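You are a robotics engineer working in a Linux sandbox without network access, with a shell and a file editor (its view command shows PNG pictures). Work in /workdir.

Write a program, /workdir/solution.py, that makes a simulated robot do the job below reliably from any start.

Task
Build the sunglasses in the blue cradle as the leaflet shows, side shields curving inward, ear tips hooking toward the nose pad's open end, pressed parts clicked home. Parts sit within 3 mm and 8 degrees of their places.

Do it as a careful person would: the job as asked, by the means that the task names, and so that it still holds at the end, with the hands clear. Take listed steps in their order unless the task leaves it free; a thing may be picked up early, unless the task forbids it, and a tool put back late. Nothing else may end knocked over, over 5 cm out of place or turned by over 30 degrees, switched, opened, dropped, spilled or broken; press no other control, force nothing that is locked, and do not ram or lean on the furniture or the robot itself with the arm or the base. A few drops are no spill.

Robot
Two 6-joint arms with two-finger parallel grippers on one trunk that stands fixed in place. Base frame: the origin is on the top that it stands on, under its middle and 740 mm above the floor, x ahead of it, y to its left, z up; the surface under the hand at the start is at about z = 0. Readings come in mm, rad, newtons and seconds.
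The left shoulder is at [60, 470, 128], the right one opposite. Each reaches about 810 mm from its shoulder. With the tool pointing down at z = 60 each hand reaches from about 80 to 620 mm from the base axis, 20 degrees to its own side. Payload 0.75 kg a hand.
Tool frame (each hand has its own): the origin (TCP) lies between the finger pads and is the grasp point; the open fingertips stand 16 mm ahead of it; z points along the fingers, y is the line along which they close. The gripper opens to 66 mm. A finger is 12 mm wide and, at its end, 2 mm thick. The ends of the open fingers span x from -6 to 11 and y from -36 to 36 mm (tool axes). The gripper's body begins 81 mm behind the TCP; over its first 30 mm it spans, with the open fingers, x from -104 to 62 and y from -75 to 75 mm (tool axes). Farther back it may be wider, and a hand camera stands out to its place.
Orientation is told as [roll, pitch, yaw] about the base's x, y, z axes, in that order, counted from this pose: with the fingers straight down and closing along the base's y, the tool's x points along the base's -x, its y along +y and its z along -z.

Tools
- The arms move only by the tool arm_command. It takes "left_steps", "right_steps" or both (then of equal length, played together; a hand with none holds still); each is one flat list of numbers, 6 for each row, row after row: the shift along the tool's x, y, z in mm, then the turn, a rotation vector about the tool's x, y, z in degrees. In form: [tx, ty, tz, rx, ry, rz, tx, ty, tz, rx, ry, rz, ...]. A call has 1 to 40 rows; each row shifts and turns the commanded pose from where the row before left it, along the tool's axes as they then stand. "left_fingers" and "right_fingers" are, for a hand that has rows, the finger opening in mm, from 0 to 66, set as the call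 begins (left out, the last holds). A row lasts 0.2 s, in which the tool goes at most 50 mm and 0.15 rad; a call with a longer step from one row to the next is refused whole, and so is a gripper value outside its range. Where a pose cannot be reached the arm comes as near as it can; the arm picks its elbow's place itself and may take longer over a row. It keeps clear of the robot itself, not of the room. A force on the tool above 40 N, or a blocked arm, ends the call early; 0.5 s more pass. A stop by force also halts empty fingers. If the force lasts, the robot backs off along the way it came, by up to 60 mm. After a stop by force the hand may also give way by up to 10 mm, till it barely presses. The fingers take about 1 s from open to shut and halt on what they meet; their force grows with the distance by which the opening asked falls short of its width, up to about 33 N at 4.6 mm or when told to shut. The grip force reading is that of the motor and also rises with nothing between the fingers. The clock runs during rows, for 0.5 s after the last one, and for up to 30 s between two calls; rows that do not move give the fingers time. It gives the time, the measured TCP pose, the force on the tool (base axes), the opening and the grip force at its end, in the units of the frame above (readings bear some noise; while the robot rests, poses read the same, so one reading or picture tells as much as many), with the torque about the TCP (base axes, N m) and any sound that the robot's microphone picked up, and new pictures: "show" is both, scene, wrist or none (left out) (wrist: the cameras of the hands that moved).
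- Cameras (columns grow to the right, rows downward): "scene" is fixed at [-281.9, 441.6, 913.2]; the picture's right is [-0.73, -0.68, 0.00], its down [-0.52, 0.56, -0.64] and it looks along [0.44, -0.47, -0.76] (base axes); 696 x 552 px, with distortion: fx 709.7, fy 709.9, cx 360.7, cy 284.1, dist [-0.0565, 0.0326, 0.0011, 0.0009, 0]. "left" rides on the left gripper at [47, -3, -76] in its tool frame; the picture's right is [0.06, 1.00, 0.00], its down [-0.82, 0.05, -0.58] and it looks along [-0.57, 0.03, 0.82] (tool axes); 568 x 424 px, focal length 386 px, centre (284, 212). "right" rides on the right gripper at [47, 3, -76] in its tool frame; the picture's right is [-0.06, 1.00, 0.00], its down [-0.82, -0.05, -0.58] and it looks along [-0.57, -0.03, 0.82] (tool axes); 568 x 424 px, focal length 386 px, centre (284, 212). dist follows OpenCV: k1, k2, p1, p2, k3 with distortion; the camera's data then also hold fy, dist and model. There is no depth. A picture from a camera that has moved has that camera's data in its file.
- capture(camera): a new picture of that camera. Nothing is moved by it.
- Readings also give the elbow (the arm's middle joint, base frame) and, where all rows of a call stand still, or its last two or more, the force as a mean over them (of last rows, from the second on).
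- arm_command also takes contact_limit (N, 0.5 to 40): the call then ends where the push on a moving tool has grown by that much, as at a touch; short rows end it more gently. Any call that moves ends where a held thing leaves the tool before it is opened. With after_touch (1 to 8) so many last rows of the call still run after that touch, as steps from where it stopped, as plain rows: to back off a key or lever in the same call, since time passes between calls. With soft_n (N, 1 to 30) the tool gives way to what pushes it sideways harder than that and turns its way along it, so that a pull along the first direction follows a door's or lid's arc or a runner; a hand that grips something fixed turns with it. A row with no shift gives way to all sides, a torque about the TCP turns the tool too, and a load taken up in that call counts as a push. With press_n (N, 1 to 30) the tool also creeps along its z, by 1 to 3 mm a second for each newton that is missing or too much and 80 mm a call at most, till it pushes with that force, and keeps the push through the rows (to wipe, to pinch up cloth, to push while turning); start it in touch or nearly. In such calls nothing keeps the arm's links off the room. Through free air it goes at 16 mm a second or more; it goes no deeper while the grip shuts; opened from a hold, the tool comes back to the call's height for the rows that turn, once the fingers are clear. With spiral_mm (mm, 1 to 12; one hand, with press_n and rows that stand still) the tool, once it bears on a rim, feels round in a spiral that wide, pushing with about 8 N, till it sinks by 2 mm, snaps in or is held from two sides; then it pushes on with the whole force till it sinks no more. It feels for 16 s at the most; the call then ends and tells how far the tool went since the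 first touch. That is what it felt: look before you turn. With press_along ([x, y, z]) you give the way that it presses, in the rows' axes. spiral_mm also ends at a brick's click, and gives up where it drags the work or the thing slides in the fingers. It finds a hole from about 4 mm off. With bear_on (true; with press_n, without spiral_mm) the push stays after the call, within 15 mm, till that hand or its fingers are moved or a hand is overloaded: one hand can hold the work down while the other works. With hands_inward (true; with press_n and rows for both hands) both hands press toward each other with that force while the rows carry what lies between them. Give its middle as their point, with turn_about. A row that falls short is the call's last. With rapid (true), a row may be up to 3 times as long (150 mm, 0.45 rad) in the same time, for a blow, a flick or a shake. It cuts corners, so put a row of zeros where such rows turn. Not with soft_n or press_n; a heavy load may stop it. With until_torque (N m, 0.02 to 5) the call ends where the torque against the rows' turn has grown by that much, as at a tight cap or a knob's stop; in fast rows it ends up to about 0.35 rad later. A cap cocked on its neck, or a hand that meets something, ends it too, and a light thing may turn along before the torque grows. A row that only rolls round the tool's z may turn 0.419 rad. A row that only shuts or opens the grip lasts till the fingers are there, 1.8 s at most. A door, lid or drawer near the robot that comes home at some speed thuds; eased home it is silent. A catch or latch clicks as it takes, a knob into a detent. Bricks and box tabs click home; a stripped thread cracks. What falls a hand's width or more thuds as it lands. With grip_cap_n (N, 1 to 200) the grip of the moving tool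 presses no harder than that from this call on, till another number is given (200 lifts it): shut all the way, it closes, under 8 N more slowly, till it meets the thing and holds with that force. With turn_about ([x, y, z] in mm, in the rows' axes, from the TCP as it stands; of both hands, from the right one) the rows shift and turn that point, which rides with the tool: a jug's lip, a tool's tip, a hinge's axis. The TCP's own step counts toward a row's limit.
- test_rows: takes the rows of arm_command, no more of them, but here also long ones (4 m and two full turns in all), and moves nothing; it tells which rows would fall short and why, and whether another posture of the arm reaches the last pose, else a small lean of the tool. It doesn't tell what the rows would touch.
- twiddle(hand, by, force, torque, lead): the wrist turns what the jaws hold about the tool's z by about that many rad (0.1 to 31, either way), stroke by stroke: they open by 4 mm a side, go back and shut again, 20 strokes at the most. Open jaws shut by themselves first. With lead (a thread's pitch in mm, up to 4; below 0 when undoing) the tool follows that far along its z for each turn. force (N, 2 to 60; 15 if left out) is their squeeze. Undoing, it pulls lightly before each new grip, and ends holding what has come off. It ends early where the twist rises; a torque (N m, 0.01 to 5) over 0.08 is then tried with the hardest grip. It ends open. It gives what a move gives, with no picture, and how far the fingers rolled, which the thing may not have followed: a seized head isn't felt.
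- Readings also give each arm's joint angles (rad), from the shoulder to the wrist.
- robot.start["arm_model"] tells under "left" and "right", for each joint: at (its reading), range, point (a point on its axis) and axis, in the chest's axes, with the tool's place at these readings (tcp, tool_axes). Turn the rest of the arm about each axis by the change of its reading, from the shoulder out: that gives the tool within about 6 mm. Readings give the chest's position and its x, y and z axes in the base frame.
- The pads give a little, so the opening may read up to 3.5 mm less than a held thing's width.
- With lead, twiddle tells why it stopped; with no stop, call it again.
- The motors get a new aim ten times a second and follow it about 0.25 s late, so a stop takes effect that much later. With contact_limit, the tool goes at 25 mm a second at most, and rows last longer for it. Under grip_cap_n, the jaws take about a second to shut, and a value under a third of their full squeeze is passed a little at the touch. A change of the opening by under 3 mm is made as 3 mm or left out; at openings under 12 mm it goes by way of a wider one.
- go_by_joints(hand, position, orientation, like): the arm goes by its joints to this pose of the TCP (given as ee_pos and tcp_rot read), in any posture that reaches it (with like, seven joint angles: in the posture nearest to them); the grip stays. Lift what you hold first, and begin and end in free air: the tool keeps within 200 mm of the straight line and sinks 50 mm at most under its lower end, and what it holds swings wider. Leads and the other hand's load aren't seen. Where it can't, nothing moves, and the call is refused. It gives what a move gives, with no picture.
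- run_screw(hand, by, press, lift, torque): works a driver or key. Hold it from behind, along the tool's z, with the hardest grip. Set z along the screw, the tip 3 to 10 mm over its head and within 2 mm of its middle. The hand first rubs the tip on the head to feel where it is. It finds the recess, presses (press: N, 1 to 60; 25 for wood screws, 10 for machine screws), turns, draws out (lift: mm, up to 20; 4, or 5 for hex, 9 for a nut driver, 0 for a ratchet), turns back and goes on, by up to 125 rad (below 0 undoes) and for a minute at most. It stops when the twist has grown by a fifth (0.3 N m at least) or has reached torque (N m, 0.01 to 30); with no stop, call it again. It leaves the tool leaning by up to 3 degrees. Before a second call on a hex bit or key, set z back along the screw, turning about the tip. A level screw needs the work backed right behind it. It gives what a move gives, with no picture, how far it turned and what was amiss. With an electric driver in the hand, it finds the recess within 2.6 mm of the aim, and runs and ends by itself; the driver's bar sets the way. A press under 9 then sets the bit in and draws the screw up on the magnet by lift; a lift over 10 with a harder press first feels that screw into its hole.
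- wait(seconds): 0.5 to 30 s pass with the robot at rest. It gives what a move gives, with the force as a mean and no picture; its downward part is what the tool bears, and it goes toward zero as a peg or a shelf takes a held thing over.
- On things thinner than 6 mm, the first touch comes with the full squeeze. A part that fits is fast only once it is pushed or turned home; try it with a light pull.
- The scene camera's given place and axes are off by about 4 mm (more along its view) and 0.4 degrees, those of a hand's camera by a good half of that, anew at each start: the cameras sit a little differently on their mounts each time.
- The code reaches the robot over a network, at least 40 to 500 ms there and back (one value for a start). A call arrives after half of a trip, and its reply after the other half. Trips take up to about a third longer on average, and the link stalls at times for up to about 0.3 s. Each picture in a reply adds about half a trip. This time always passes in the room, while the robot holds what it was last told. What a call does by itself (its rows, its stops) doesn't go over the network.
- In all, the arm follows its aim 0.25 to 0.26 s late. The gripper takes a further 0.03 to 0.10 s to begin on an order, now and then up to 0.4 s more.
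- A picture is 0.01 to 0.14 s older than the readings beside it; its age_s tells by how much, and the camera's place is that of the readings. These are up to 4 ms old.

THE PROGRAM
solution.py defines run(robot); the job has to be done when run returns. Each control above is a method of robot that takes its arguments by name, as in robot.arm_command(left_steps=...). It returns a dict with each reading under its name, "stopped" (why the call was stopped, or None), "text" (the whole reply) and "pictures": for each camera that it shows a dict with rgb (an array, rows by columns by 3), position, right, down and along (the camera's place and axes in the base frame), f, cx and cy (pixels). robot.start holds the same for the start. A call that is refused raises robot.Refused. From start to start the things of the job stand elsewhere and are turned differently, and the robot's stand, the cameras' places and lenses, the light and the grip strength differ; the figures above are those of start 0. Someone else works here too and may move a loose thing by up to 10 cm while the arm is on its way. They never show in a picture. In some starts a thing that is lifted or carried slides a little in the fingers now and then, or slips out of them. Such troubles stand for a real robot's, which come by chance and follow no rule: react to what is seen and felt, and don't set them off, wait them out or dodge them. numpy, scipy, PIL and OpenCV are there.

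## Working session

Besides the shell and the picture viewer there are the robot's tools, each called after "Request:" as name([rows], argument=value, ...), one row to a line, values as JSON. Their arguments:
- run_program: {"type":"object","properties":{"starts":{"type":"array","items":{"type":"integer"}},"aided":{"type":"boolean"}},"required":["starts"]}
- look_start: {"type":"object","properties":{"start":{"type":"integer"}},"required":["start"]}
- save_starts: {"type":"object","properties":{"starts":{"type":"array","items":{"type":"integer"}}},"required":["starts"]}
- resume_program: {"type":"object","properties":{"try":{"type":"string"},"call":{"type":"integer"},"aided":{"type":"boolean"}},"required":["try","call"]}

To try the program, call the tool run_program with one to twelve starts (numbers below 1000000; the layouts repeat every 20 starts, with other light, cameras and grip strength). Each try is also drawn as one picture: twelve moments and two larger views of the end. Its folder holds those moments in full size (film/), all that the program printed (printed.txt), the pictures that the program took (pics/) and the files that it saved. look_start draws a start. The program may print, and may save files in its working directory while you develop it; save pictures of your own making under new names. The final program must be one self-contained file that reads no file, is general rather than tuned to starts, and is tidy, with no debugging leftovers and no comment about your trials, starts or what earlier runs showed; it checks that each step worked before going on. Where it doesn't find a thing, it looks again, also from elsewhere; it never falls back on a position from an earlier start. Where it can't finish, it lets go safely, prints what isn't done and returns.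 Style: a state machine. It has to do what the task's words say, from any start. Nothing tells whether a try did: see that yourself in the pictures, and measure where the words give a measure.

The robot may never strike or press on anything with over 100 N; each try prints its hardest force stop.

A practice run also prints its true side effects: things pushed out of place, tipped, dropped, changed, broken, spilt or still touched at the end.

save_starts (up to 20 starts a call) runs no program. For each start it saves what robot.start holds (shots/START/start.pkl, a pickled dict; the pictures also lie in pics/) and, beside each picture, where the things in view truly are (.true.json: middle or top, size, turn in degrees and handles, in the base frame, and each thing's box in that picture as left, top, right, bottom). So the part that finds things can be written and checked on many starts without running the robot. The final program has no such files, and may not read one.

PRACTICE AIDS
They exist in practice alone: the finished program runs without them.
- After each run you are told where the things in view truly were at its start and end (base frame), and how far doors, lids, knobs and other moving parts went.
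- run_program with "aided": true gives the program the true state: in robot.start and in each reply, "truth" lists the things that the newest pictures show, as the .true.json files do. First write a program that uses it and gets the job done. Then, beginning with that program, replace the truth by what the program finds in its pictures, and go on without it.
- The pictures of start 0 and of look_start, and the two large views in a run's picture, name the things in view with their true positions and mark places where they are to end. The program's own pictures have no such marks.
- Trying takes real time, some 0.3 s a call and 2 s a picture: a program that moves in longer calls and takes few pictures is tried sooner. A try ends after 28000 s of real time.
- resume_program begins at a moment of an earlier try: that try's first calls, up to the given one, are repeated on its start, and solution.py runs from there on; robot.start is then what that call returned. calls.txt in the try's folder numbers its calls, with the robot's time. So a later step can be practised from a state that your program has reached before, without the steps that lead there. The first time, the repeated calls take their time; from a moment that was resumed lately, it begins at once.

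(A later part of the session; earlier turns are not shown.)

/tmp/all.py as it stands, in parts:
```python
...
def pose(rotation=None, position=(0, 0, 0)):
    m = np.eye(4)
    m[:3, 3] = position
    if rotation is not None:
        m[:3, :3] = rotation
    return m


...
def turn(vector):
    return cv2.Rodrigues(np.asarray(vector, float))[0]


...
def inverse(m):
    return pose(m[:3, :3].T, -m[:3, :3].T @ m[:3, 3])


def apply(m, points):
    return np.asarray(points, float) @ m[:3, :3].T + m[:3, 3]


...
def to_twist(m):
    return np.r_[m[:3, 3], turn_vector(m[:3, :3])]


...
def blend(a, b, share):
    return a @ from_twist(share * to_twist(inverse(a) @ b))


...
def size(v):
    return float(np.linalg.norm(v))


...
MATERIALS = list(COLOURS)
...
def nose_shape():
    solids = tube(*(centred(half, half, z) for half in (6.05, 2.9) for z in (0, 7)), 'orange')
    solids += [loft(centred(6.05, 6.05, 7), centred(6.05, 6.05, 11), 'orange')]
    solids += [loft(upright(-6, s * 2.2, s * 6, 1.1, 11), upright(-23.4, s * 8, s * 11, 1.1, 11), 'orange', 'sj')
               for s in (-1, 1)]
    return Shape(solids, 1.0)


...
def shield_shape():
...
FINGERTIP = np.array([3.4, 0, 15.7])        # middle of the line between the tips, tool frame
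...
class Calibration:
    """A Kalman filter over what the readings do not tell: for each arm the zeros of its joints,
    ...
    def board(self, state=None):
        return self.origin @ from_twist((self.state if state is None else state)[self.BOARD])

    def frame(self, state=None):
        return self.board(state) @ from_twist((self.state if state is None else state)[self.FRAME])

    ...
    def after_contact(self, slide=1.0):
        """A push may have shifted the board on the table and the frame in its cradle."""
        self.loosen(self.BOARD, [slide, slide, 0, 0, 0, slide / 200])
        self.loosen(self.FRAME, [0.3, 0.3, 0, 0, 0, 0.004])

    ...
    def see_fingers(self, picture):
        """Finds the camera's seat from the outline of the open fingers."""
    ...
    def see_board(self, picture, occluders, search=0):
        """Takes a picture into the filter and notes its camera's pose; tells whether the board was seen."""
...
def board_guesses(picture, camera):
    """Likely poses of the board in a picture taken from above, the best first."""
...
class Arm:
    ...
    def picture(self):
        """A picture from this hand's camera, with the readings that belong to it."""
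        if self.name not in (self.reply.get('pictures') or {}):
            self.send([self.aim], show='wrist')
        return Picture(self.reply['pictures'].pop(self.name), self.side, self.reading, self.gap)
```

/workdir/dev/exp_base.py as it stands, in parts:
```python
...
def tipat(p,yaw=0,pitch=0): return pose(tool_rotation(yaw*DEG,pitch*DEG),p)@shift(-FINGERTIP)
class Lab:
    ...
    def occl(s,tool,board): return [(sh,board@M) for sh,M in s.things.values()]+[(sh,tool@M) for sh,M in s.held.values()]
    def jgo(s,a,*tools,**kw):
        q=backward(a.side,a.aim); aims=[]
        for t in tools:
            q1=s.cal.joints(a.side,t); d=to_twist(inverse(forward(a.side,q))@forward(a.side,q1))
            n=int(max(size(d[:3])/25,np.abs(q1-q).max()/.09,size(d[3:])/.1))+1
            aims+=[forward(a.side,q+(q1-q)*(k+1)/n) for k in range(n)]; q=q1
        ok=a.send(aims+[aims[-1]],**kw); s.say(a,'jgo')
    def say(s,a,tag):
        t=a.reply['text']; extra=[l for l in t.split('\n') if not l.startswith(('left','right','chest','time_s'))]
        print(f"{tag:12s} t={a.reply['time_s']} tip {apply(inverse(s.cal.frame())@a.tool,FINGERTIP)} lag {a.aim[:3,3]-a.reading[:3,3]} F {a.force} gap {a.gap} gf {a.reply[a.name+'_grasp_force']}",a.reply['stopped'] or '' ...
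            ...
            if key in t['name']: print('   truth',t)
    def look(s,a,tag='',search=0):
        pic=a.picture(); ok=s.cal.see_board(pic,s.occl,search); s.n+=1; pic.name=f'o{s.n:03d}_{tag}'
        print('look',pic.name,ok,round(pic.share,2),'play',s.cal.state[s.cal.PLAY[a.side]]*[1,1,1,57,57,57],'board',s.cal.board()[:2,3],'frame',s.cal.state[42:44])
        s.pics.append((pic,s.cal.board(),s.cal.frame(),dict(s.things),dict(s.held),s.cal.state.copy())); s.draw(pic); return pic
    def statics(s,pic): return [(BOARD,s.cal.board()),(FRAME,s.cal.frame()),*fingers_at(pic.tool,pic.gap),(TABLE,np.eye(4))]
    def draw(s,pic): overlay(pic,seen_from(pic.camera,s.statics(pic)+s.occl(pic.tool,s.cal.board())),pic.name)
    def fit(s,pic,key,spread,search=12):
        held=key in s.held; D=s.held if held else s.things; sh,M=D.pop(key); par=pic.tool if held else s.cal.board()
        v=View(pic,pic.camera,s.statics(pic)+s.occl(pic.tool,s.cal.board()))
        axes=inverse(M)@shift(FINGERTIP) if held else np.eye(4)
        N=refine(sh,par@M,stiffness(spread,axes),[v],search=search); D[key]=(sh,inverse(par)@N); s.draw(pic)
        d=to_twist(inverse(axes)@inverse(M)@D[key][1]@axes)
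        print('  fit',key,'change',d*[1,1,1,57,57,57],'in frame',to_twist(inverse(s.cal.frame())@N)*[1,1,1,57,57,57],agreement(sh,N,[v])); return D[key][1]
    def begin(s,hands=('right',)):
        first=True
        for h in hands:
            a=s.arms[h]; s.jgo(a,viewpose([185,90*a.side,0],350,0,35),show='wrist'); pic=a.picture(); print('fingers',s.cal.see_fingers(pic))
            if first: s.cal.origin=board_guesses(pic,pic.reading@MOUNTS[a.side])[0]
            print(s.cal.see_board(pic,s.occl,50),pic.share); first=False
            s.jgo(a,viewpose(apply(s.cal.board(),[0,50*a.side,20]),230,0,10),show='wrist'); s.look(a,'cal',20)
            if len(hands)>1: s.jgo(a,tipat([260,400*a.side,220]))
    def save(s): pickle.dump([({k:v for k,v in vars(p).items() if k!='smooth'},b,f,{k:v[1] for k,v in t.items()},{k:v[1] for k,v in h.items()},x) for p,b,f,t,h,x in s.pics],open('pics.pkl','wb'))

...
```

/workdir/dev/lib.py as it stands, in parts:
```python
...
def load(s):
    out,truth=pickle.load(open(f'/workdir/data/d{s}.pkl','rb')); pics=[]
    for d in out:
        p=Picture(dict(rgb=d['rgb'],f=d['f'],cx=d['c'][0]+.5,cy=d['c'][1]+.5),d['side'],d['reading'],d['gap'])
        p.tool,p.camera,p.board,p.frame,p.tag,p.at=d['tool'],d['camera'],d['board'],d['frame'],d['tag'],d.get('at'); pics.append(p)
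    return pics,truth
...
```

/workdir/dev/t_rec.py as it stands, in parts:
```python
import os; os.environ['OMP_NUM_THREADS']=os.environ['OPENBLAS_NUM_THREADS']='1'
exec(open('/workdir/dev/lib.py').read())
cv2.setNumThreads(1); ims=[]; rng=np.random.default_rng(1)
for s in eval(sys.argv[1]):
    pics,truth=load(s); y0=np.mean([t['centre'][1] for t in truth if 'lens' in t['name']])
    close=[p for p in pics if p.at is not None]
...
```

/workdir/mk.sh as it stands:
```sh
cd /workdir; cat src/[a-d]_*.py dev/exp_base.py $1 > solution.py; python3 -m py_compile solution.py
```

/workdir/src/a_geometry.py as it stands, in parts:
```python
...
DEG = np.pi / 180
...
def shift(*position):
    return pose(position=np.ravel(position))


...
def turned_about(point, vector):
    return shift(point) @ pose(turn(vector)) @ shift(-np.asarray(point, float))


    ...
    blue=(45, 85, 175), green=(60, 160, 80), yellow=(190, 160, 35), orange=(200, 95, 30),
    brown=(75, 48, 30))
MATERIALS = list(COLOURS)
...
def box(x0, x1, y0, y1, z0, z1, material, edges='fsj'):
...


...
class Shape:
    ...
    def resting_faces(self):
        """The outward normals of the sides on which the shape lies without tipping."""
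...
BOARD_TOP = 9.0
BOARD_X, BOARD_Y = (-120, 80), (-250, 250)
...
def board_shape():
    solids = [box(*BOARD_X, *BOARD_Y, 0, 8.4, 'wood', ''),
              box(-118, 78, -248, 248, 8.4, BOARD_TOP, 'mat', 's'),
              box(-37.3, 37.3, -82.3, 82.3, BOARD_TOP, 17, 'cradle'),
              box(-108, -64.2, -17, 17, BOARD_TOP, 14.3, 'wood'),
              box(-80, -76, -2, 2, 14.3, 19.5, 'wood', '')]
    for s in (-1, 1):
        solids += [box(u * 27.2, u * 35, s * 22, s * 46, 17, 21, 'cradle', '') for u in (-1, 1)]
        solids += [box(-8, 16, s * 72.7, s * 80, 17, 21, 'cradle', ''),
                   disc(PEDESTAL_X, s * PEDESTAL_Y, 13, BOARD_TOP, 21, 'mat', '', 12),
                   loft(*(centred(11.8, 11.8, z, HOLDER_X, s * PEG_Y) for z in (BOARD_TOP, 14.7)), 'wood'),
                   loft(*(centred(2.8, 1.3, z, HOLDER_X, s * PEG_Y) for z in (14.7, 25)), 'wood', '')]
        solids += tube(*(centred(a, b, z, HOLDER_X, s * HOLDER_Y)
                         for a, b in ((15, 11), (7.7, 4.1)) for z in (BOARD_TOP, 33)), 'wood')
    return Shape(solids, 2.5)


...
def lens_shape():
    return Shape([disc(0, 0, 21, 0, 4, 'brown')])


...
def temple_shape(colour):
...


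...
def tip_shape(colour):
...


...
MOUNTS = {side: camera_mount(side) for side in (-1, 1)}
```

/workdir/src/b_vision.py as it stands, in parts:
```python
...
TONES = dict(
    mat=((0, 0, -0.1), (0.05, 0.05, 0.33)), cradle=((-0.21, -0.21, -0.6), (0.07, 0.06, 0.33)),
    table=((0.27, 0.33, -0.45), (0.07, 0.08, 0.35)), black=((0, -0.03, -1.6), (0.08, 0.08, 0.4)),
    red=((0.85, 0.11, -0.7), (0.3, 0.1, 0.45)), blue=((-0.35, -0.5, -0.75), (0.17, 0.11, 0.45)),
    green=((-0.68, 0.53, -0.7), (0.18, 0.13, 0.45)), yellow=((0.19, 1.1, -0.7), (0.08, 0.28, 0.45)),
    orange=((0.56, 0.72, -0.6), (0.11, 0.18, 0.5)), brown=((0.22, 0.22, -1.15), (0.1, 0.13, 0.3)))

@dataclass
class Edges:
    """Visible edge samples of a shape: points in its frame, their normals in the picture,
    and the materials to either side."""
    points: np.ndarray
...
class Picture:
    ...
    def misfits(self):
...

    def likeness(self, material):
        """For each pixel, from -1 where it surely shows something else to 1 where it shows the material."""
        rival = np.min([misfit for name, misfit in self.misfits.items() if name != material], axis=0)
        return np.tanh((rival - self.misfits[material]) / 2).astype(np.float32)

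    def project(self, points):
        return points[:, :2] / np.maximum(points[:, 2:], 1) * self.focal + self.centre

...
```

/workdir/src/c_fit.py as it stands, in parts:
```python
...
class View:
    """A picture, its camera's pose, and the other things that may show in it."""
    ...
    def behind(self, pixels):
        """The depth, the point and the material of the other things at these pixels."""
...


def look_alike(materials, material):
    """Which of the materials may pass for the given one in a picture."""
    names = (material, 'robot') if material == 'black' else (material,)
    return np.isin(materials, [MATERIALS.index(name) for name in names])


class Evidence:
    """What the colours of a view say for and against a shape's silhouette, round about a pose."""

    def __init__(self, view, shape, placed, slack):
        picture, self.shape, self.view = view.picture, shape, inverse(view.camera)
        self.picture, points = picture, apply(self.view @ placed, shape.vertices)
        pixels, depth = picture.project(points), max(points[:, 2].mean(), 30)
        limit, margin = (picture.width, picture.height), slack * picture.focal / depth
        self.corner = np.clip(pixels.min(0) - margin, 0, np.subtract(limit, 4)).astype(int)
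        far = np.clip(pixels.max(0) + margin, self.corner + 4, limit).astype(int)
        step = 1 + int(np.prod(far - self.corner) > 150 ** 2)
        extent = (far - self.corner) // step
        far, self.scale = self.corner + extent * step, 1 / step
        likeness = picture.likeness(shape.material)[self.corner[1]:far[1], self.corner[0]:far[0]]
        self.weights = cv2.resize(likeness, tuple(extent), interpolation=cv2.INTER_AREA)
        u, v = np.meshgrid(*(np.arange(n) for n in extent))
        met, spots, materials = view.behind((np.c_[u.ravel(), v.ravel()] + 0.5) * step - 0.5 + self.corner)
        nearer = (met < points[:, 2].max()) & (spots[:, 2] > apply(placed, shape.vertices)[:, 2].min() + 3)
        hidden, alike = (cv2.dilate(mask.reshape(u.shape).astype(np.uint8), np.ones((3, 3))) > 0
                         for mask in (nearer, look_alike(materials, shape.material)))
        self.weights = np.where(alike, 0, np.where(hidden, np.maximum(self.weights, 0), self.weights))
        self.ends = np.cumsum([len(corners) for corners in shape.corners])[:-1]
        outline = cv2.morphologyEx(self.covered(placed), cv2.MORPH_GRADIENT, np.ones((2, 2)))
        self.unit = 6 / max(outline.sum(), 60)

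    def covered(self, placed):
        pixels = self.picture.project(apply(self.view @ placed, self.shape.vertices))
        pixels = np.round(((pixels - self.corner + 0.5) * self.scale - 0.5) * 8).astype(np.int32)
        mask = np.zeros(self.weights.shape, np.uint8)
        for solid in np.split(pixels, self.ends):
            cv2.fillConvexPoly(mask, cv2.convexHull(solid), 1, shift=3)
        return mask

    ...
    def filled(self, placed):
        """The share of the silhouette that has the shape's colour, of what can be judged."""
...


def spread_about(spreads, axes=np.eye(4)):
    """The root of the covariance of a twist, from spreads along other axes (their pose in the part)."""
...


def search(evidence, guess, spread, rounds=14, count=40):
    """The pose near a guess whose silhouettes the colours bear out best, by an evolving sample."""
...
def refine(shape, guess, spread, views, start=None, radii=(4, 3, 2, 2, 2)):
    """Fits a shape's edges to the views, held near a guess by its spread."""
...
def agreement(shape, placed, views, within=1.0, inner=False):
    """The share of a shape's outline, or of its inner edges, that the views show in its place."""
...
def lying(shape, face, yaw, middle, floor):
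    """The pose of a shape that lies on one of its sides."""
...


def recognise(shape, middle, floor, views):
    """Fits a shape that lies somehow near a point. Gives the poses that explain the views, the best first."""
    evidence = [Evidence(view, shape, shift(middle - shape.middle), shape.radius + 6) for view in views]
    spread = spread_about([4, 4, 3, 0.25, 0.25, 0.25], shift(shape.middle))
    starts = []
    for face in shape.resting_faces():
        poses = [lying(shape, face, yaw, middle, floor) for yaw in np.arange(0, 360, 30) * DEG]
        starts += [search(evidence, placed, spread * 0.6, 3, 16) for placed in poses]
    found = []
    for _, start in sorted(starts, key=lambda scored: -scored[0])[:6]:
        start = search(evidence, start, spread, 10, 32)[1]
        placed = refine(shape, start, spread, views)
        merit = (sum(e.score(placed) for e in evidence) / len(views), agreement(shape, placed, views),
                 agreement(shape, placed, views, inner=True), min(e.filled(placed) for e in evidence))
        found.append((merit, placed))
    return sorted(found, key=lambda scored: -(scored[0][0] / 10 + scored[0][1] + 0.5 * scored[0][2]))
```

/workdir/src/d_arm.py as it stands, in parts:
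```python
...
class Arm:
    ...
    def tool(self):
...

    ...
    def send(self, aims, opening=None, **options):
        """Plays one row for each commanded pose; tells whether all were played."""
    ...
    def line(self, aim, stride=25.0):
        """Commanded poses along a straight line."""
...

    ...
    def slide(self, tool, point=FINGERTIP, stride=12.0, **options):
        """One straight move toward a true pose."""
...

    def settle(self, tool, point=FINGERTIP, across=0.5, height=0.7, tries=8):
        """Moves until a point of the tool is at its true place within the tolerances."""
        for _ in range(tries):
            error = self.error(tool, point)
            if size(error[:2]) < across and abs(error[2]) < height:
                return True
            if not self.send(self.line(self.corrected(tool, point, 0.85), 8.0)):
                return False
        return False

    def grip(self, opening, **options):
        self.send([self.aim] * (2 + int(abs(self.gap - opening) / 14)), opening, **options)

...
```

View /tmp/a.jpg

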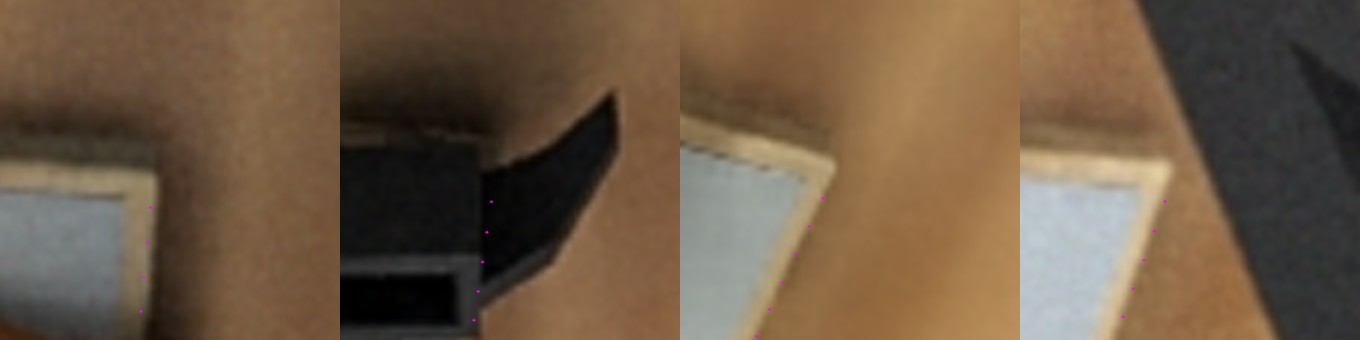

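```bash
cd /workdir; python3 - <<'E'
p='src/a_geometry.py'; s=open(p).read()
s=s.replace("""    solids = [box(*BOARD_X, *BOARD_Y, 0, 8.4, 'wood', ''),
              box(-118, 78, -248, 248, 8.4, BOARD_TOP, 'mat', 's'),""","""    solids = [box(*BOARD_X, *BOARD_Y, 0, 7.9, 'wood', ''), box(*BOARD_X, *BOARD_Y, 7.9, 8, 'rim', 's'),
              box(-115, 75, -245, 245, 8, BOARD_TOP, 'mat', ''),""")
s=s.replace("brown=(75, 48, 30))","brown=(75, 48, 30), rim=(215, 180, 135))")
open(p,'w').write(s)
p='src/c_fit.py'; s=open(p).read()
s=s.replace("""    starts = []
    for face in shape.resting_faces():
        poses = [lying(shape, face, yaw, middle, floor) for yaw in np.arange(0, 360, 30) * DEG]
        starts += [search(evidence, placed, spread * 0.6, 3, 16) for placed in poses]
    found = []
    for _, start in sorted(starts, key=lambda scored: -scored[0])[:6]:
        start = search(evidence, start, spread, 10, 32)[1]
""","""    starts = []
    for face in shape.resting_faces():
        poses = [lying(shape, face, yaw, middle, floor) for yaw in np.arange(0, 360, 30) * DEG]
        starts += best_of([search(evidence, placed, spread * 0.6, 4, 16) for placed in poses], 2)
    starts = best_of([search(evidence, placed, spread, 10, 32) for _, placed in starts], 4)
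    flips = [turned_about(shape.middle, np.pi * axis) for axis in (0 * X, X, Y, Z)]
    starts += [search(evidence, starts[0][1] @ flip, spread * 0.5, 6, 24) for flip in flips]
    found = []
    for _, start in starts:
""")
s=s.replace("""def recognise(""","""def best_of(scored, count):
    return sorted(scored, key=lambda entry: -entry[0])[:count]


def recognise(""")
open(p,'w').write(s)
E
cat >> dev/lib.py <<'E'
def stored(B):
    sc=[]
    for sd,(c1,c2) in ((1,('blue','yellow')),(-1,('red','green'))):
        sc+=[(lens_shape(),B@shift(-75,130*sd,21)),(temple_shape(c1),B@shift(35,135*sd,9)),(tip_shape(c2),B@shift(35,205*sd,15))]
    return sc
def replay(pics):
    cal=Calibration()
    for k,p in enumerate(pics):
        if p.tag=='s0':
            cal.see_fingers(p)
            if k==0: cal.origin=board_guesses(p,p.reading@MOUNTS[p.side])[0]
        ok=cal.see_board(p,lambda t,b:stored(b),dict(s0=50,s1=30).get(p.tag,20)); p.board,p.frame=cal.board(),cal.frame()
    return cal
E
sed -i 's/pics,truth=load(s); y0/pics,truth=load(s); replay(pics); y0/' dev/t_rec.py
cat > dev/t_cal.py <<'E'
import os; os.environ['OMP_NUM_THREADS']=os.environ['OPENBLAS_NUM_THREADS']='1'
exec(open('/workdir/dev/lib.py').read())
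for s in eval(sys.argv[1]):
    pics,truth=load(s); t0=time.time(); cal=replay(pics); y0=np.mean([t['centre'][1] for t in truth if 'lens' in t['name']])
    print(s,np.array([p.share for p in pics]),cal.board()[:2,3]-[195,y0],'%.1f'%(time.time()-t0))
E
python3 dev/t_cal.py 'range(0,20,2)' & 
python3 dev/t_rec.py 'range(10)' /tmp/a.jpg > /tmp/a.txt 2>&1 ; wait;  python3 dev/t_rec.py 'range(10,20)' /tmp/b.jpg > /tmp/b.txt 2>&1; cat /tmp/a.txt /tmp/b.txt | sed 's/  */ /g; s/\[ /[/g' | cut -d']' -f1,2
```

```text
0 [0.91 0.95 0.88 0.84 0.82 0.88 0.81 0.91 0.96 1.  ] [-1.76  0.87] 2.1
2 [0.97 0.98 0.85 0.91 0.98 1.   0.98 0.98 0.99 0.97] [-2.11 -1.01] 1.9
4 [0.93 0.92 0.86 0.83 0.98 0.97 0.93 0.98 0.96 0.81] [4.63 1.39] 2.2
6 [0.95 0.98 0.96 0.96 0.84 0.9  1.   1.   1.   1.  ] [ 1.61 -1.14] 1.8
8 [0.93 0.96 0.96 0.95 0.91 0.89 1.   0.85 0.97 1.  ] [ 6.62 -2.93] 2.0
10 [0.91 0.94 0.88 0.9  0.8  0.7  0.88 0.92 0.97 1.  ] [ 3.81 -1.93] 2.0
12 [0.94 0.93 0.9  0.89 0.92 0.88 0.98 0.98 0.97 0.98] [-4.48  1.78] 2.1
14 [0.93 1.   0.99 0.91 0.97 0.99 0.98 0.97 0.85 0.97] [2.93 0.4 ] 2.0
16 [0.94 1.   0.89 0.84 0.97 0.97 0.97 0.95 0.94 0.97] [ 1.   -0.68] 2.2
18 [0.97 0.96 0.94 0.88 0.77 0.84 0.99 1.   0.98 0.94] [1.46 3.05] 1.9
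0 shield err [-0.35 0.41 0.02] tilt 1/0 dyaw -0 low 8.8 [12.78 0.97 0.85 0.89
0 shield err [-0.21 -0.32 -0.16] tilt 1/0 dyaw 0 low 8.7 [11.83 1. 0.8 0.86
0 se pad err [0.48 0.28 0.03] tilt 2/2 dyaw -0 low 8.5 [19.78 0.57 0.97 0.86
1 se pad err [0.06 0.44 0.42] tilt 4/3 dyaw -0 low 8.8 [14.04 0.73 0.94 0.74
1 shield err [-0.12 -0.37 0.02] tilt 0/0 dyaw -0 low 8.9 [12.8 1. 0.88 0.88
1 shield err [0.31 -0.43 0.18] tilt 0/0 dyaw 0 low 9.1 [12.31 1. 0.87 0.88
2 shield err [-0.54 0.39 0.19] tilt 1/0 dyaw -0 low 8.6 [8.33 0.91 0.65 0.79
2 shield err [0.56 0.21 0.61] tilt 117/118 dyaw -180 low 0.5 [11.57 0.99 0.94 0.91
2 se pad err [-0.37 0.55 0.57] tilt 1/2 dyaw -0 low 9.1 [8.6 0.94 0.97 0.66
3 shield err [-0.38 -0.15 0.53] tilt 0/0 dyaw 0 low 9.5 [11.1 0.96 0.84 0.85
3 se pad err [-0.08 0.12 -0.25] tilt 28/28 dyaw 3 low 0.0 [27.41 0.6 0.99 0.95
3 shield err [-0.3 0.11 0.18] tilt 0/0 dyaw -0 low 9.2 [11.83 0.97 0.86 0.95
4 shield err [-0.85 1.31 -1.11] tilt 5/0 dyaw -5 low 6.1 [9.16 0.67 0.37 0.8 
4 shield err [0.16 -0.27 -0.23] tilt 0/0 dyaw -1 low 8.7 [7.69 1. 0.8 0.75
4 se pad err [-0.06 -0.11 -0.06] tilt 167/2 dyaw -0 low 4.6 [3.37 0.65 0.23 0.28
5 shield err [0.71 0.49 0.17] tilt 0/0 dyaw 0 low 9.1 [7.37 0.94 0.93 0.68
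5 shield err [0.12 -0.12 0.73] tilt 0/0 dyaw 0 low 9.7 [6.56 1. 0.87 0.76
5 se pad err [0.44 0.15 0.25] tilt 1/2 dyaw -1 low 8.8 [13.81 0.85 0.98 0.76
6 shield err [-0.08 -0.37 0.02] tilt 90/90 dyaw -90 low -0.0 [19.69 0.96 0.95 0.92
6 se pad err [0.09 -0.49 -0.08] tilt 33/32 dyaw 4 low 0.2 [25.11 0.54 0.96 0.93
6 shield err [-0.38 -0.09 0.95] tilt 90/90 dyaw -10 low 0.9 [4.59 0.99 0.93 0.6 
7 shield err [-0.65 -0.18 0.4 ] tilt 0/0 dyaw -0 low 9.3 [10.79 0.97 0.87 0.86
7 se pad err [-0.87 -0.24 -0.9 ] tilt 24/24 dyaw -2 low -0.3 [18.74 0.69 0.97 0.87
7 shield err [-0.1 0.26 0.25] tilt 1/0 dyaw 0 low 9.0 [6.33 1. 0.82 0.76
8 shield err [0.03 0.22 0.59] tilt 0/0 dyaw 0 low 9.5 [5.9 0.99 0.91 0.71
8 shield err [-0.19 0.55 0.2 ] tilt 0/0 dyaw -0 low 9.1 [13.96 0.91 0.89 0.95
8 se pad err [-0.54 -0.65 -0.47] tilt 90/90 dyaw 89 low -0.1 [27.39 0.35 0.91 0.98
9 se pad err [-0.23 -0.01 0.12] tilt 2/2 dyaw -0 low 8.7 [6.01 0.69 0.89 0.49
9 shield err [0.29 0.19 -0.84] tilt 91/90 dyaw -42 low -1.1 [27.05 0.99 0.88 0.85
9 shield err [0.36 0.4 -0.81] tilt 16/18 dyaw -2 low -0.3 [12.97 0.95 0.63 0.81
10 shield err [-0.05 -0.33 0.25] tilt 0/0 dyaw 0 low 9.1 [12.13 1. 0.94 0.91
10 shield err [-0.75 0.26 0.23] tilt 1/0 dyaw 0 low 9.0 [11.51 0.97 0.93 0.85
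10 se pad err [0.27 -0.42 0.56] tilt 1/2 dyaw 0 low 9.1 [14.28 0.8 0.94 0.78
11 shield err [0.29 -0.32 0.05] tilt 0/0 dyaw 0 low 9.0 [11.01 0.99 0.88 0.9 
11 se pad err [0.04 -0.26 0.51] tilt 176/2 dyaw 0 low 7.8 [12.82 0.85 0.48 0.73
11 shield err [0.45 -0.4 -0.16] tilt 0/0 dyaw 1 low 8.8 [13.03 0.99 0.81 0.9 
12 shield err [-0.17 0.5 0.1 ] tilt 1/0 dyaw -0 low 8.9 [11.62 0.96 0.88 0.86
12 se pad err [0.17 0.74 0.73] tilt 2/2 dyaw -1 low 9.3 [13.94 0.81 1. 0.76
12 shield err [-0.53 0.39 0.5 ] tilt 1/0 dyaw -0 low 9.2 [6.65 1. 0.82 0.7 
13 shield err [-0.59 -0.24 0.44] tilt 1/0 dyaw -0 low 9.2 [8.82 0.95 0.71 0.8 
13 se pad err [-0.08 0.31 0.38] tilt 4/2 dyaw 0 low 8.8 [17.71 0.82 0.99 0.84
13 shield err [-0.5 0.19 -0.58] tilt 1/0 dyaw 0 low 8.3 [14.7 0.93 0.77 0.87
14 shield err [0.32 -0.17 -10.73] tilt 20/0 dyaw 1 low -5.3 [0.97 0.53 0.51 0.58
14 shield err [-0.69 -0.23 0.73] tilt 0/0 dyaw 0 low 9.7 [8.07 0.98 0.91 0.73
14 se pad err [0.02 -0.54 0.11] tilt 2/2 dyaw 1 low 8.7 [2.1 0.79 1. 0.37
15 shield err [-0.41 0.36 0.56] tilt 0/0 dyaw 0 low 9.5 [10.49 1. 0.85 0.83
15 se pad err [0.36 -0.38 -0.03] tilt 2/2 dyaw -0 low 8.5 [24.06 0.59 0.93 0.91
15 shield err [-0.54 0.06 0.52] tilt 19/20 dyaw 3 low 0.5 [4.88 0.94 0.75 0.52
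16 se pad err [-0.04 -0.13 0.38] tilt 5/2 dyaw 0 low 8.7 [10.63 0.85 0.98 0.7 
16 shield err [-0.12 0.23 -0.14] tilt 90/90 dyaw 179 low -0.1 [17.54 0.99 0.82 0.85
16 shield err [-0.43 -0.39 0.17] tilt 0/0 dyaw -1 low 9.0 [7.83 1. 0.73 0.76
17 shield err [0.06 0.27 0.64] tilt 91/90 dyaw 180 low 0.5 [10.96 0.81 0.9 0.79
17 shield err [0.03 -0.45 -0.73] tilt 0/0 dyaw -1 low 8.1 [7.91 0.94 0.67 0.76
17 se pad err [0.17 -0.5 0.08] tilt 3/2 dyaw 1 low 8.6 [16.24 0.7 0.92 0.84
18 shield err [0.15 -0.23 0.07] tilt 2/0 dyaw 0 low 8.5 [9.12 0.91 0.69 0.79
18 se pad err [0.38 -0.4 -0.33] tilt 40/39 dyaw -15 low -0.5 [21.2 0.78 0.53 0.88
18 shield err [-0.69 -0.33 0.93] tilt 16/16 dyaw -1 low 1.3 [6.55 1. 0.83 0.69
19 shield err [0.17 0.05 0.52] tilt 91/90 dyaw -65 low 0.3 [9.96 0.72 0.72 0.77
19 se pad err [-0.54 0.48 0.44] tilt 29/28 dyaw -1 low 0.5 [21.97 0.62 0.84 0.89
19 shield err [0.2 0.1 0.26] tilt 1/0 dyaw -0 low 9.1 [12.82 1. 0.84 0.88
```

```bash
cd /workdir; python3 - <<'E'
p='src/b_vision.py'; s=open(p).read()
a=s.index("    def likeness(self"); b=s.index("    def project(self")
s=s[:a]+'''    def likeness(self, material, window=np.s_[:, :], behind=None):
        """For each pixel, from -1 where it surely shows something else to 1 where it shows the material.
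        Given the materials behind, other rivals count as unlikely."""
        rivals = []
        for name in TONES.keys() - {material}:
            expected = 1 if behind is None else grown(look_alike(behind, name) | (behind < 0), 3)
            rivals.append(self.misfits[name][window] + 5 * (1 - expected))
        return np.tanh((np.min(rivals, axis=0) - self.misfits[material][window]) / 2).astype(np.float32)

'''+s[b:]
s=s.replace("""

@dataclass
class Edges:""","""
ALIKE = dict(black=('black', 'robot'), mat=('mat', 'white'), table=('table', 'wood', 'rim'))


def look_alike(materials, material):
    \"\"\"Which of the materials may pass for the given one in a picture.\"\"\"
    return np.isin(materials, [MATERIALS.index(name) for name in ALIKE.get(material, (material,))])


def grown(mask, pixels):
    return cv2.dilate(mask.astype(np.uint8), np.ones((2 * pixels + 1,) * 2)) > 0


@dataclass
class Edges:""",1)
open(p,'w').write(s)
p='src/c_fit.py'; s=open(p).read()
a=s.index("def look_alike("); b=s.index("class Evidence")
s=s[:a]+s[b:]
a=s.index("        limit, margin ="); b=s.index("        self.ends =")
s=s[:a]+'''        limit, margin = (picture.width, picture.height), slack * picture.focal / depth
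        self.corner = np.clip(pixels.min(0) - margin, 0, np.subtract(limit, 4)).astype(int)
        far = np.clip(pixels.max(0) + margin, self.corner + 4, limit).astype(int)
        self.step = 1 + int(np.prod(far - self.corner) > 150 ** 2)
        window = np.s_[self.corner[1]:far[1]:self.step, self.corner[0]:far[0]:self.step]
        v, u = np.mgrid[window]
        met, spots, materials = view.behind(np.c_[u.ravel(), v.ravel()])
        materials = materials.reshape(u.shape)
        nearer = (met < points[:, 2].max()) & (spots[:, 2] > apply(placed, shape.vertices)[:, 2].min() + 3)
        self.weights = picture.likeness(shape.material, window, materials)
        self.weights[grown(nearer.reshape(u.shape), 1) & (self.weights < 0)] = 0
        self.weights[grown(look_alike(materials, shape.material), 1)] = 0
'''+s[b:]
s=s.replace("np.round(((pixels - self.corner + 0.5) * self.scale - 0.5) * 8)","np.round((pixels - self.corner) / self.step * 8)")
open(p,'w').write(s)
E
cat > /tmp/t.py <<'E'
exec(open('/workdir/dev/lib.py').read())
m=np.zeros((40,40),np.uint8); tot=0
for k in range(200):
    m[:]=0; o=np.random.rand(2)+10; cv2.fillConvexPoly(m,np.round((np.array([[0,0],[10,0],[10,10],[0,10]])@turn(np.random.rand()*Z)[:2,:2]+o+5)*8).astype(np.int32),1,shift=3); tot+=m.sum()
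print(tot/200)
E
python3 /tmp/t.py
python3 dev/t_rec.py '[4,11,14,18,19,8,9]' /tmp/a.jpg | sed 's/  */ /g; s/\[ /[/g'
```

```text
119.69
4 shield err [0.25 0.43 -0.34] tilt 1/0 dyaw -1 low 8.4 [11.86 0.89 0.67 0.83] [11.89 0.48 0.35 0.81] 1.4s
4 shield err [0.17 -0.26 -0.22] tilt 0/0 dyaw -1 low 8.7 [11.68 1. 0.8 0.82] [10.21 0.72 0.8 0.76] 1.4s
4 se pad err [-0. 0.18 0.47] tilt 3/2 dyaw 1 low 8.6 [15.88 0.79 0.88 0.72] [15.75 0.79 0.49 0.71] 1.8s
11 shield err [0.29 -0.32 0.06] tilt 0/0 dyaw 0 low 9.0 [10.88 0.99 0.88 0.87] [9.67 0.67 0.63 0.82] 1.4s
11 se pad err [0.1 -0.27 0.07] tilt 3/2 dyaw 1 low 8.6 [20.63 0.88 0.96 0.89] [20.96 0.88 0.51 0.89] 1.8s
11 shield err [0.46 -0.4 -0.15] tilt 0/0 dyaw 1 low 8.8 [13.2 0.98 0.81 0.88] [11.21 0.65 0.72 0.8 ] 1.4s
14 shield err [-0.38 0.56 -0.4 ] tilt 6/0 dyaw 1 low 7.4 [17.12 0.66 0.82 0.96] [18.25 0.48 0.61 0.91] 1.4s
14 shield err [-0.69 -0.23 0.73] tilt 0/0 dyaw 0 low 9.7 [12.63 0.98 0.91 0.84] [10.32 0.72 0.88 0.79] 1.4s
14 se pad err [0.03 -0.54 0.11] tilt 2/2 dyaw 1 low 8.7 [14.47 0.79 1. 0.85] [14.75 0.77 0.67 0.87] 1.8s
18 shield err [0.07 -0.23 0.3 ] tilt 0/0 dyaw -0 low 9.2 [9.52 0.98 0.67 0.8 ] [8.03 0.7 0.61 0.74] 1.5s
18 se pad err [0.37 -0.4 -0.33] tilt 40/39 dyaw -14 low -0.5 [23.05 0.78 0.56 0.93] [22.96 0.75 0.37 0.92] 1.9s
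18 shield err [-0.69 -0.33 0.93] tilt 16/16 dyaw -1 low 1.4 [10.19 1. 0.82 0.78] [9.35 0.7 0.78 0.75] 1.4s
19 shield err [0.34 0.44 0.69] tilt 91/90 dyaw -68 low 0.6 [17.54 0.89 0.9 0.87] [14.67 0.61 0.51 0.8 ] 1.4s
19 se pad err [-0.56 0.48 0.43] tilt 28/28 dyaw -1 low 0.5 [23.77 0.62 0.83 0.95] [23.85 0.58 0.55 0.95] 1.8s
19 shield err [0.2 0.1 0.26] tilt 1/0 dyaw -0 low 9.1 [12.85 1. 0.85 0.82] [10.49 0.75 0.75 0.76] 1.7s
8 shield err [0.03 0.22 0.59] tilt 0/0 dyaw 0 low 9.5 [9.66 0.99 0.91 0.81] [9.19 0.59 0.52 0.81] 1.6s
8 shield err [-0.19 0.55 0.2 ] tilt 0/0 dyaw -1 low 9.1 [15. 0.91 0.89 0.93] [13.47 0.6 0.7 0.88] 1.6s
8 se pad err [-0.54 -0.66 -0.48] tilt 90/90 dyaw 89 low -0.2 [27.59 0.34 0.91 0.97] [27.73 0.35 0.82 0.97] 2.0s
9 se pad err [-0.22 -0.02 0.13] tilt 2/2 dyaw -0 low 8.7 [10.16 0.69 0.88 0.58] [9.96 0.68 0.51 0.57] 1.9s
9 shield err [0.29 0.19 -0.84] tilt 91/90 dyaw -42 low -1.1 [34.77 0.99 0.88 0.94] [32.51 0.54 0.31 0.94] 1.5s
9 shield err [0.34 0.52 -0.95] tilt 16/18 dyaw -2 low 0.1 [17.44 0.96 0.61 0.91] [14.37 0.54 0.56 0.81] 1.4s
```

View /tmp/a.jpg

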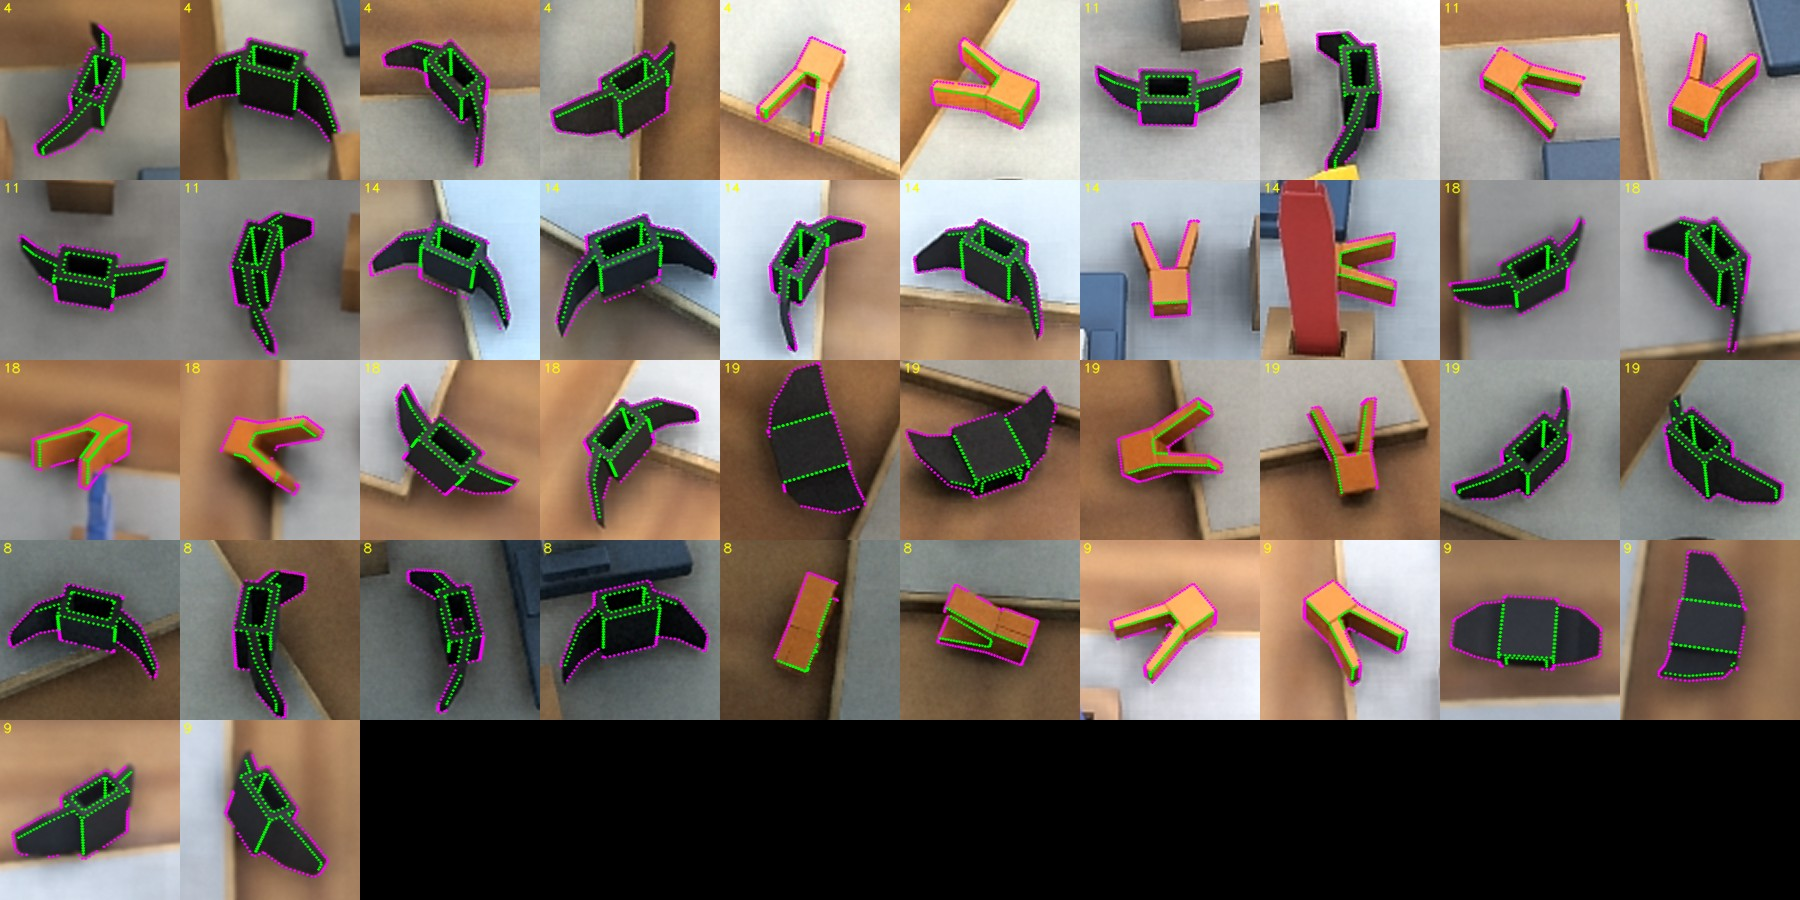

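```bash
cd /workdir; python3 - <<'E'
p='src/c_fit.py'; s=open(p).read()
s=s.replace("""        self.weights[grown(nearer""","""        self.weights = (self.weights + cv2.dilate(self.weights, np.ones((3, 3)))) / 2
        self.weights[grown(nearer""")
open(p,'w').write(s)
p='src/d_arm.py'; s=open(p).read()
a=s.index("    def settle("); b=s.index("    def grip(")
s=s[:a]+'''    def nudge(self, move, **options):
        return self.send(self.line(shift(move) @ self.aim, 4.0), **options)

    def creep(self, tool, point=FINGERTIP, way=-Z, across=0.5, short=0.6, stride=5.0, tries=24):
        """Brings a point of the tool to its true place in small steps that all go one way, since
        the joints stick when they turn back; each step also takes out what is missing across."""
        for _ in range(tries):
            error = self.error(tool, point)
            ahead = error @ way
            aside = error - ahead * way
            if ahead < short and size(aside) < across:
                return True
            step = np.clip(0.6 * ahead, 0.5, stride) * (ahead > short)
            if not self.nudge(step * way + 0.75 * aside * (size(aside) > 0.6 * across)):
                break
            V and print('   creep',self.error(tool,point),'lag',self.aim[:3,3]-self.reading[:3,3],'F',self.force)
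        return False

'''+s[b:]
open(p,'w').write(s)
p='dev/exp_base.py'; s=open(p).read()
s=s[:s.index("V=0")]
a=s.index("    def fit(s"); b=s.index("    def begin(")
s=s[:a]+'''    def fit(s,pic,key,spread,search_=True):
        held=key in s.held; D=s.held if held else s.things; sh,M=D.pop(key); par=pic.tool if held else s.cal.board()
        v=View(pic,pic.camera,s.statics(pic)+s.occl(pic.tool,s.cal.board()))
        axes=inverse(M)@shift(FINGERTIP-[0,0,5]) if held else np.eye(4); sp=spread_about(spread,axes)
        ev=Evidence(v,sh,par@M,12); S=search([ev],par@M,sp)[1]
        N=refine(sh,par@M,sp,[v],S); D[key]=(sh,inverse(par)@N); s.draw(pic)
        d=lambda N:to_twist(inverse(axes)@inverse(M)@inverse(par)@N@axes)*[1,1,1,57,57,57]
        print('  fit',key,'search',d(S),'change',d(N),'in frame',to_twist(inverse(s.cal.frame())@N)*[1,1,1,57,57,57],'agree %.2f filled %.2f'%(agreement(sh,N,[v]),ev.filled(N))); return D[key][1]
'''+s[b:]
s=s.replace("    def look(s,a,tag='',search=0):\n        pic=a.picture(); ok=s.cal.see_board(pic,s.occl,search)","    def look(s,a,tag='',reach=0):\n        pic=a.picture(); ok=s.cal.see_board(pic,s.occl,reach)")
s+='''
V=0
def heard(a): return [l for l in a.reply['text'].split('\\n') if l.startswith('heard')]
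def pick(L,a,key,grasp,opening,spread,cap=200,rise=30):
    cal=L.cal; g=lambda z:shift(0,0,z)@cal.board()@L.things[key][1]@grasp
    up=a.tool.copy(); up[2,3]=max(up[2,3],g(130)[2,3])
    L.jgo(a,up,g(130),opening=opening); L.jgo(a,g(60),show='wrist'); pic=L.look(a,key); L.fit(pic,key,spread)
    a.slide(g(20)); pic=L.look(a,key); L.fit(pic,key,spread)
    print(a.creep(g(0),across=.7,short=1)); a.grip(0,grip_cap_n=cap); a.send([a.aim]*4); L.say(a,'shut')
    sh,M=L.things.pop(key); L.held[key]=(sh,inverse(a.tool)@cal.board()@M)
    pic=L.look(a,'shut'); L.fit(pic,key,[1,1,1,.04,.03,.04])
    global V; V=1; a.creep(shift(0,0,rise)@a.tool,way=Z,across=3,short=5,stride=4); V=0
    a.slide(shift(0,0,25)@a.tool); L.say(a,'lift'); pic=L.look(a,'lift'); L.fit(pic,key,[1.5,.5,1.5,.02,.07,.02])
def place(L,a,key,goal,mouth,opening,high=100,press=30):
    cal=L.cal; t=lambda z:cal.frame()@shift(0,0,z)@goal@inverse(L.held[key][1]); P=lambda:L.held[key][1][:3,3]
    up=a.tool.copy(); up[2,3]=max(up[2,3],t(high)[2,3])
    L.jgo(a,up,t(high),t(mouth+35)); a.slide(t(mouth+20),P()); L.say(a,'over'); pic=L.look(a,'over'); L.fit(pic,key,[1,.3,1,.02,.04,.01])
    a.slide(t(mouth+12),P()); a.creep(t(mouth+6),P(),across=1.,short=1.5); pic=L.look(a,'near'); L.fit(pic,key,[.5,.3,.5,.02,.02,.01])
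    print(a.creep(t(mouth+2),P()))
    for k in range(70):
        e=a.error(t(0),P()); inside=-e[2]<mouth-3
        a.nudge([*(e[:2]*(.5 if a.force[2]<10 else 0)),-(3 if inside else 1.5)])
        print('   step err',a.error(t(0),P()),'lag',a.aim[:3,3]-a.reading[:3,3],'F',a.force,'gap',a.gap,heard(a),a.reply['stopped'] or '')
        if heard(a) or a.force[2]>(press if inside else 14) or a.reply['stopped']: break
    pic=L.look(a,'in'); L.fit(pic,key,[.5,.3,2,.03,.03,.01])
    sh,M=L.held.pop(key); L.things[key]=(sh,inverse(cal.board())@pic.tool@M)
    a.send(a.line(blend(a.aim,a.reading,.8),4)); L.say(a,'relax'); a.grip(opening,grip_cap_n=200); L.say(a,'open'); cal.after_contact()
    a.creep(shift(0,0,15)@a.tool,way=Z,across=3,short=5,stride=4)
    a.slide(shift(0,0,30)@a.tool); pic=L.look(a,'left'); L.fit(pic,key,[1,1,2,.03,.03,.02]); L.truth(a,key.split('_')[0])
    a.slide(shift(0,0,70)@a.tool)
def from_truth(L,robot,name,near,shape,y0=-30):
    t=min((t for t in robot.start['truth'] if name in t['name']),key=lambda t:size(np.array(t['centre'][:2])-near))
    return shift(-195,-y0,0)@pose(turn((t['yaw']+90)*DEG*Z),t['centre'])@shift(-shape.middle)
def stock(L):
    for sd,(c1,c2) in ((1,('blue','yellow')),(-1,('red','green'))):
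        L.things[f'lens_{sd}']=(lens_shape(),shift(-75,130*sd,21)); L.things[c1]=(temple_shape(c1),shift(35,135*sd,9)); L.things[c2]=(tip_shape(c2),shift(35,205*sd,15))
'''
open(p,'w').write(s)
E
cat > dev/e8.py <<'E'
def run(robot):
    L=Lab(robot); stock(L); L.begin(('right','left')); a=L.arms['right']; b=L.arms['left']; cal=L.cal
    sh=shield_shape(); L.things['shield']=(sh,from_truth(L,robot,'shield',[132,35],sh)); L.things['shield_b']=(sh,from_truth(L,robot,'shield',[260,64],sh))
    sh=nose_shape(); L.things['nose']=(sh,from_truth(L,robot,'nose',[132,35],sh))
    pick(L,b,'nose',tipat([0,0,3]),26,[2,2,.3,.02,.02,.1],8,10); place(L,b,'nose',shift(7.5,0,23.3),6.4,22,110,30); L.jgo(b,tipat([260,400,220]))
    pick(L,a,'red',tipat([0,0,34],90,-10),28,[2,2,.2,.04,.04,.1]); place(L,a,'red',shift(4,66,20),10,28,60,36); L.jgo(a,tipat([260,-400,220]))
    pick(L,b,'shield',tipat([0,0,10],180),26,[2,2,.2,.01,.01,.1],200,10); place(L,b,'shield',shift(4,66,30)@pose(turn(np.pi*Z)),91,26,130,22)
    pick(L,b,'yellow',tipat([0,0,8],-90),28,[1,1,.2,.02,.02,.05],200,16); place(L,b,'yellow',shift(4,66,106),15,28,60,36)
    L.save()
E
sh mk.sh dev/e8.py
```

```text
(no output)
```

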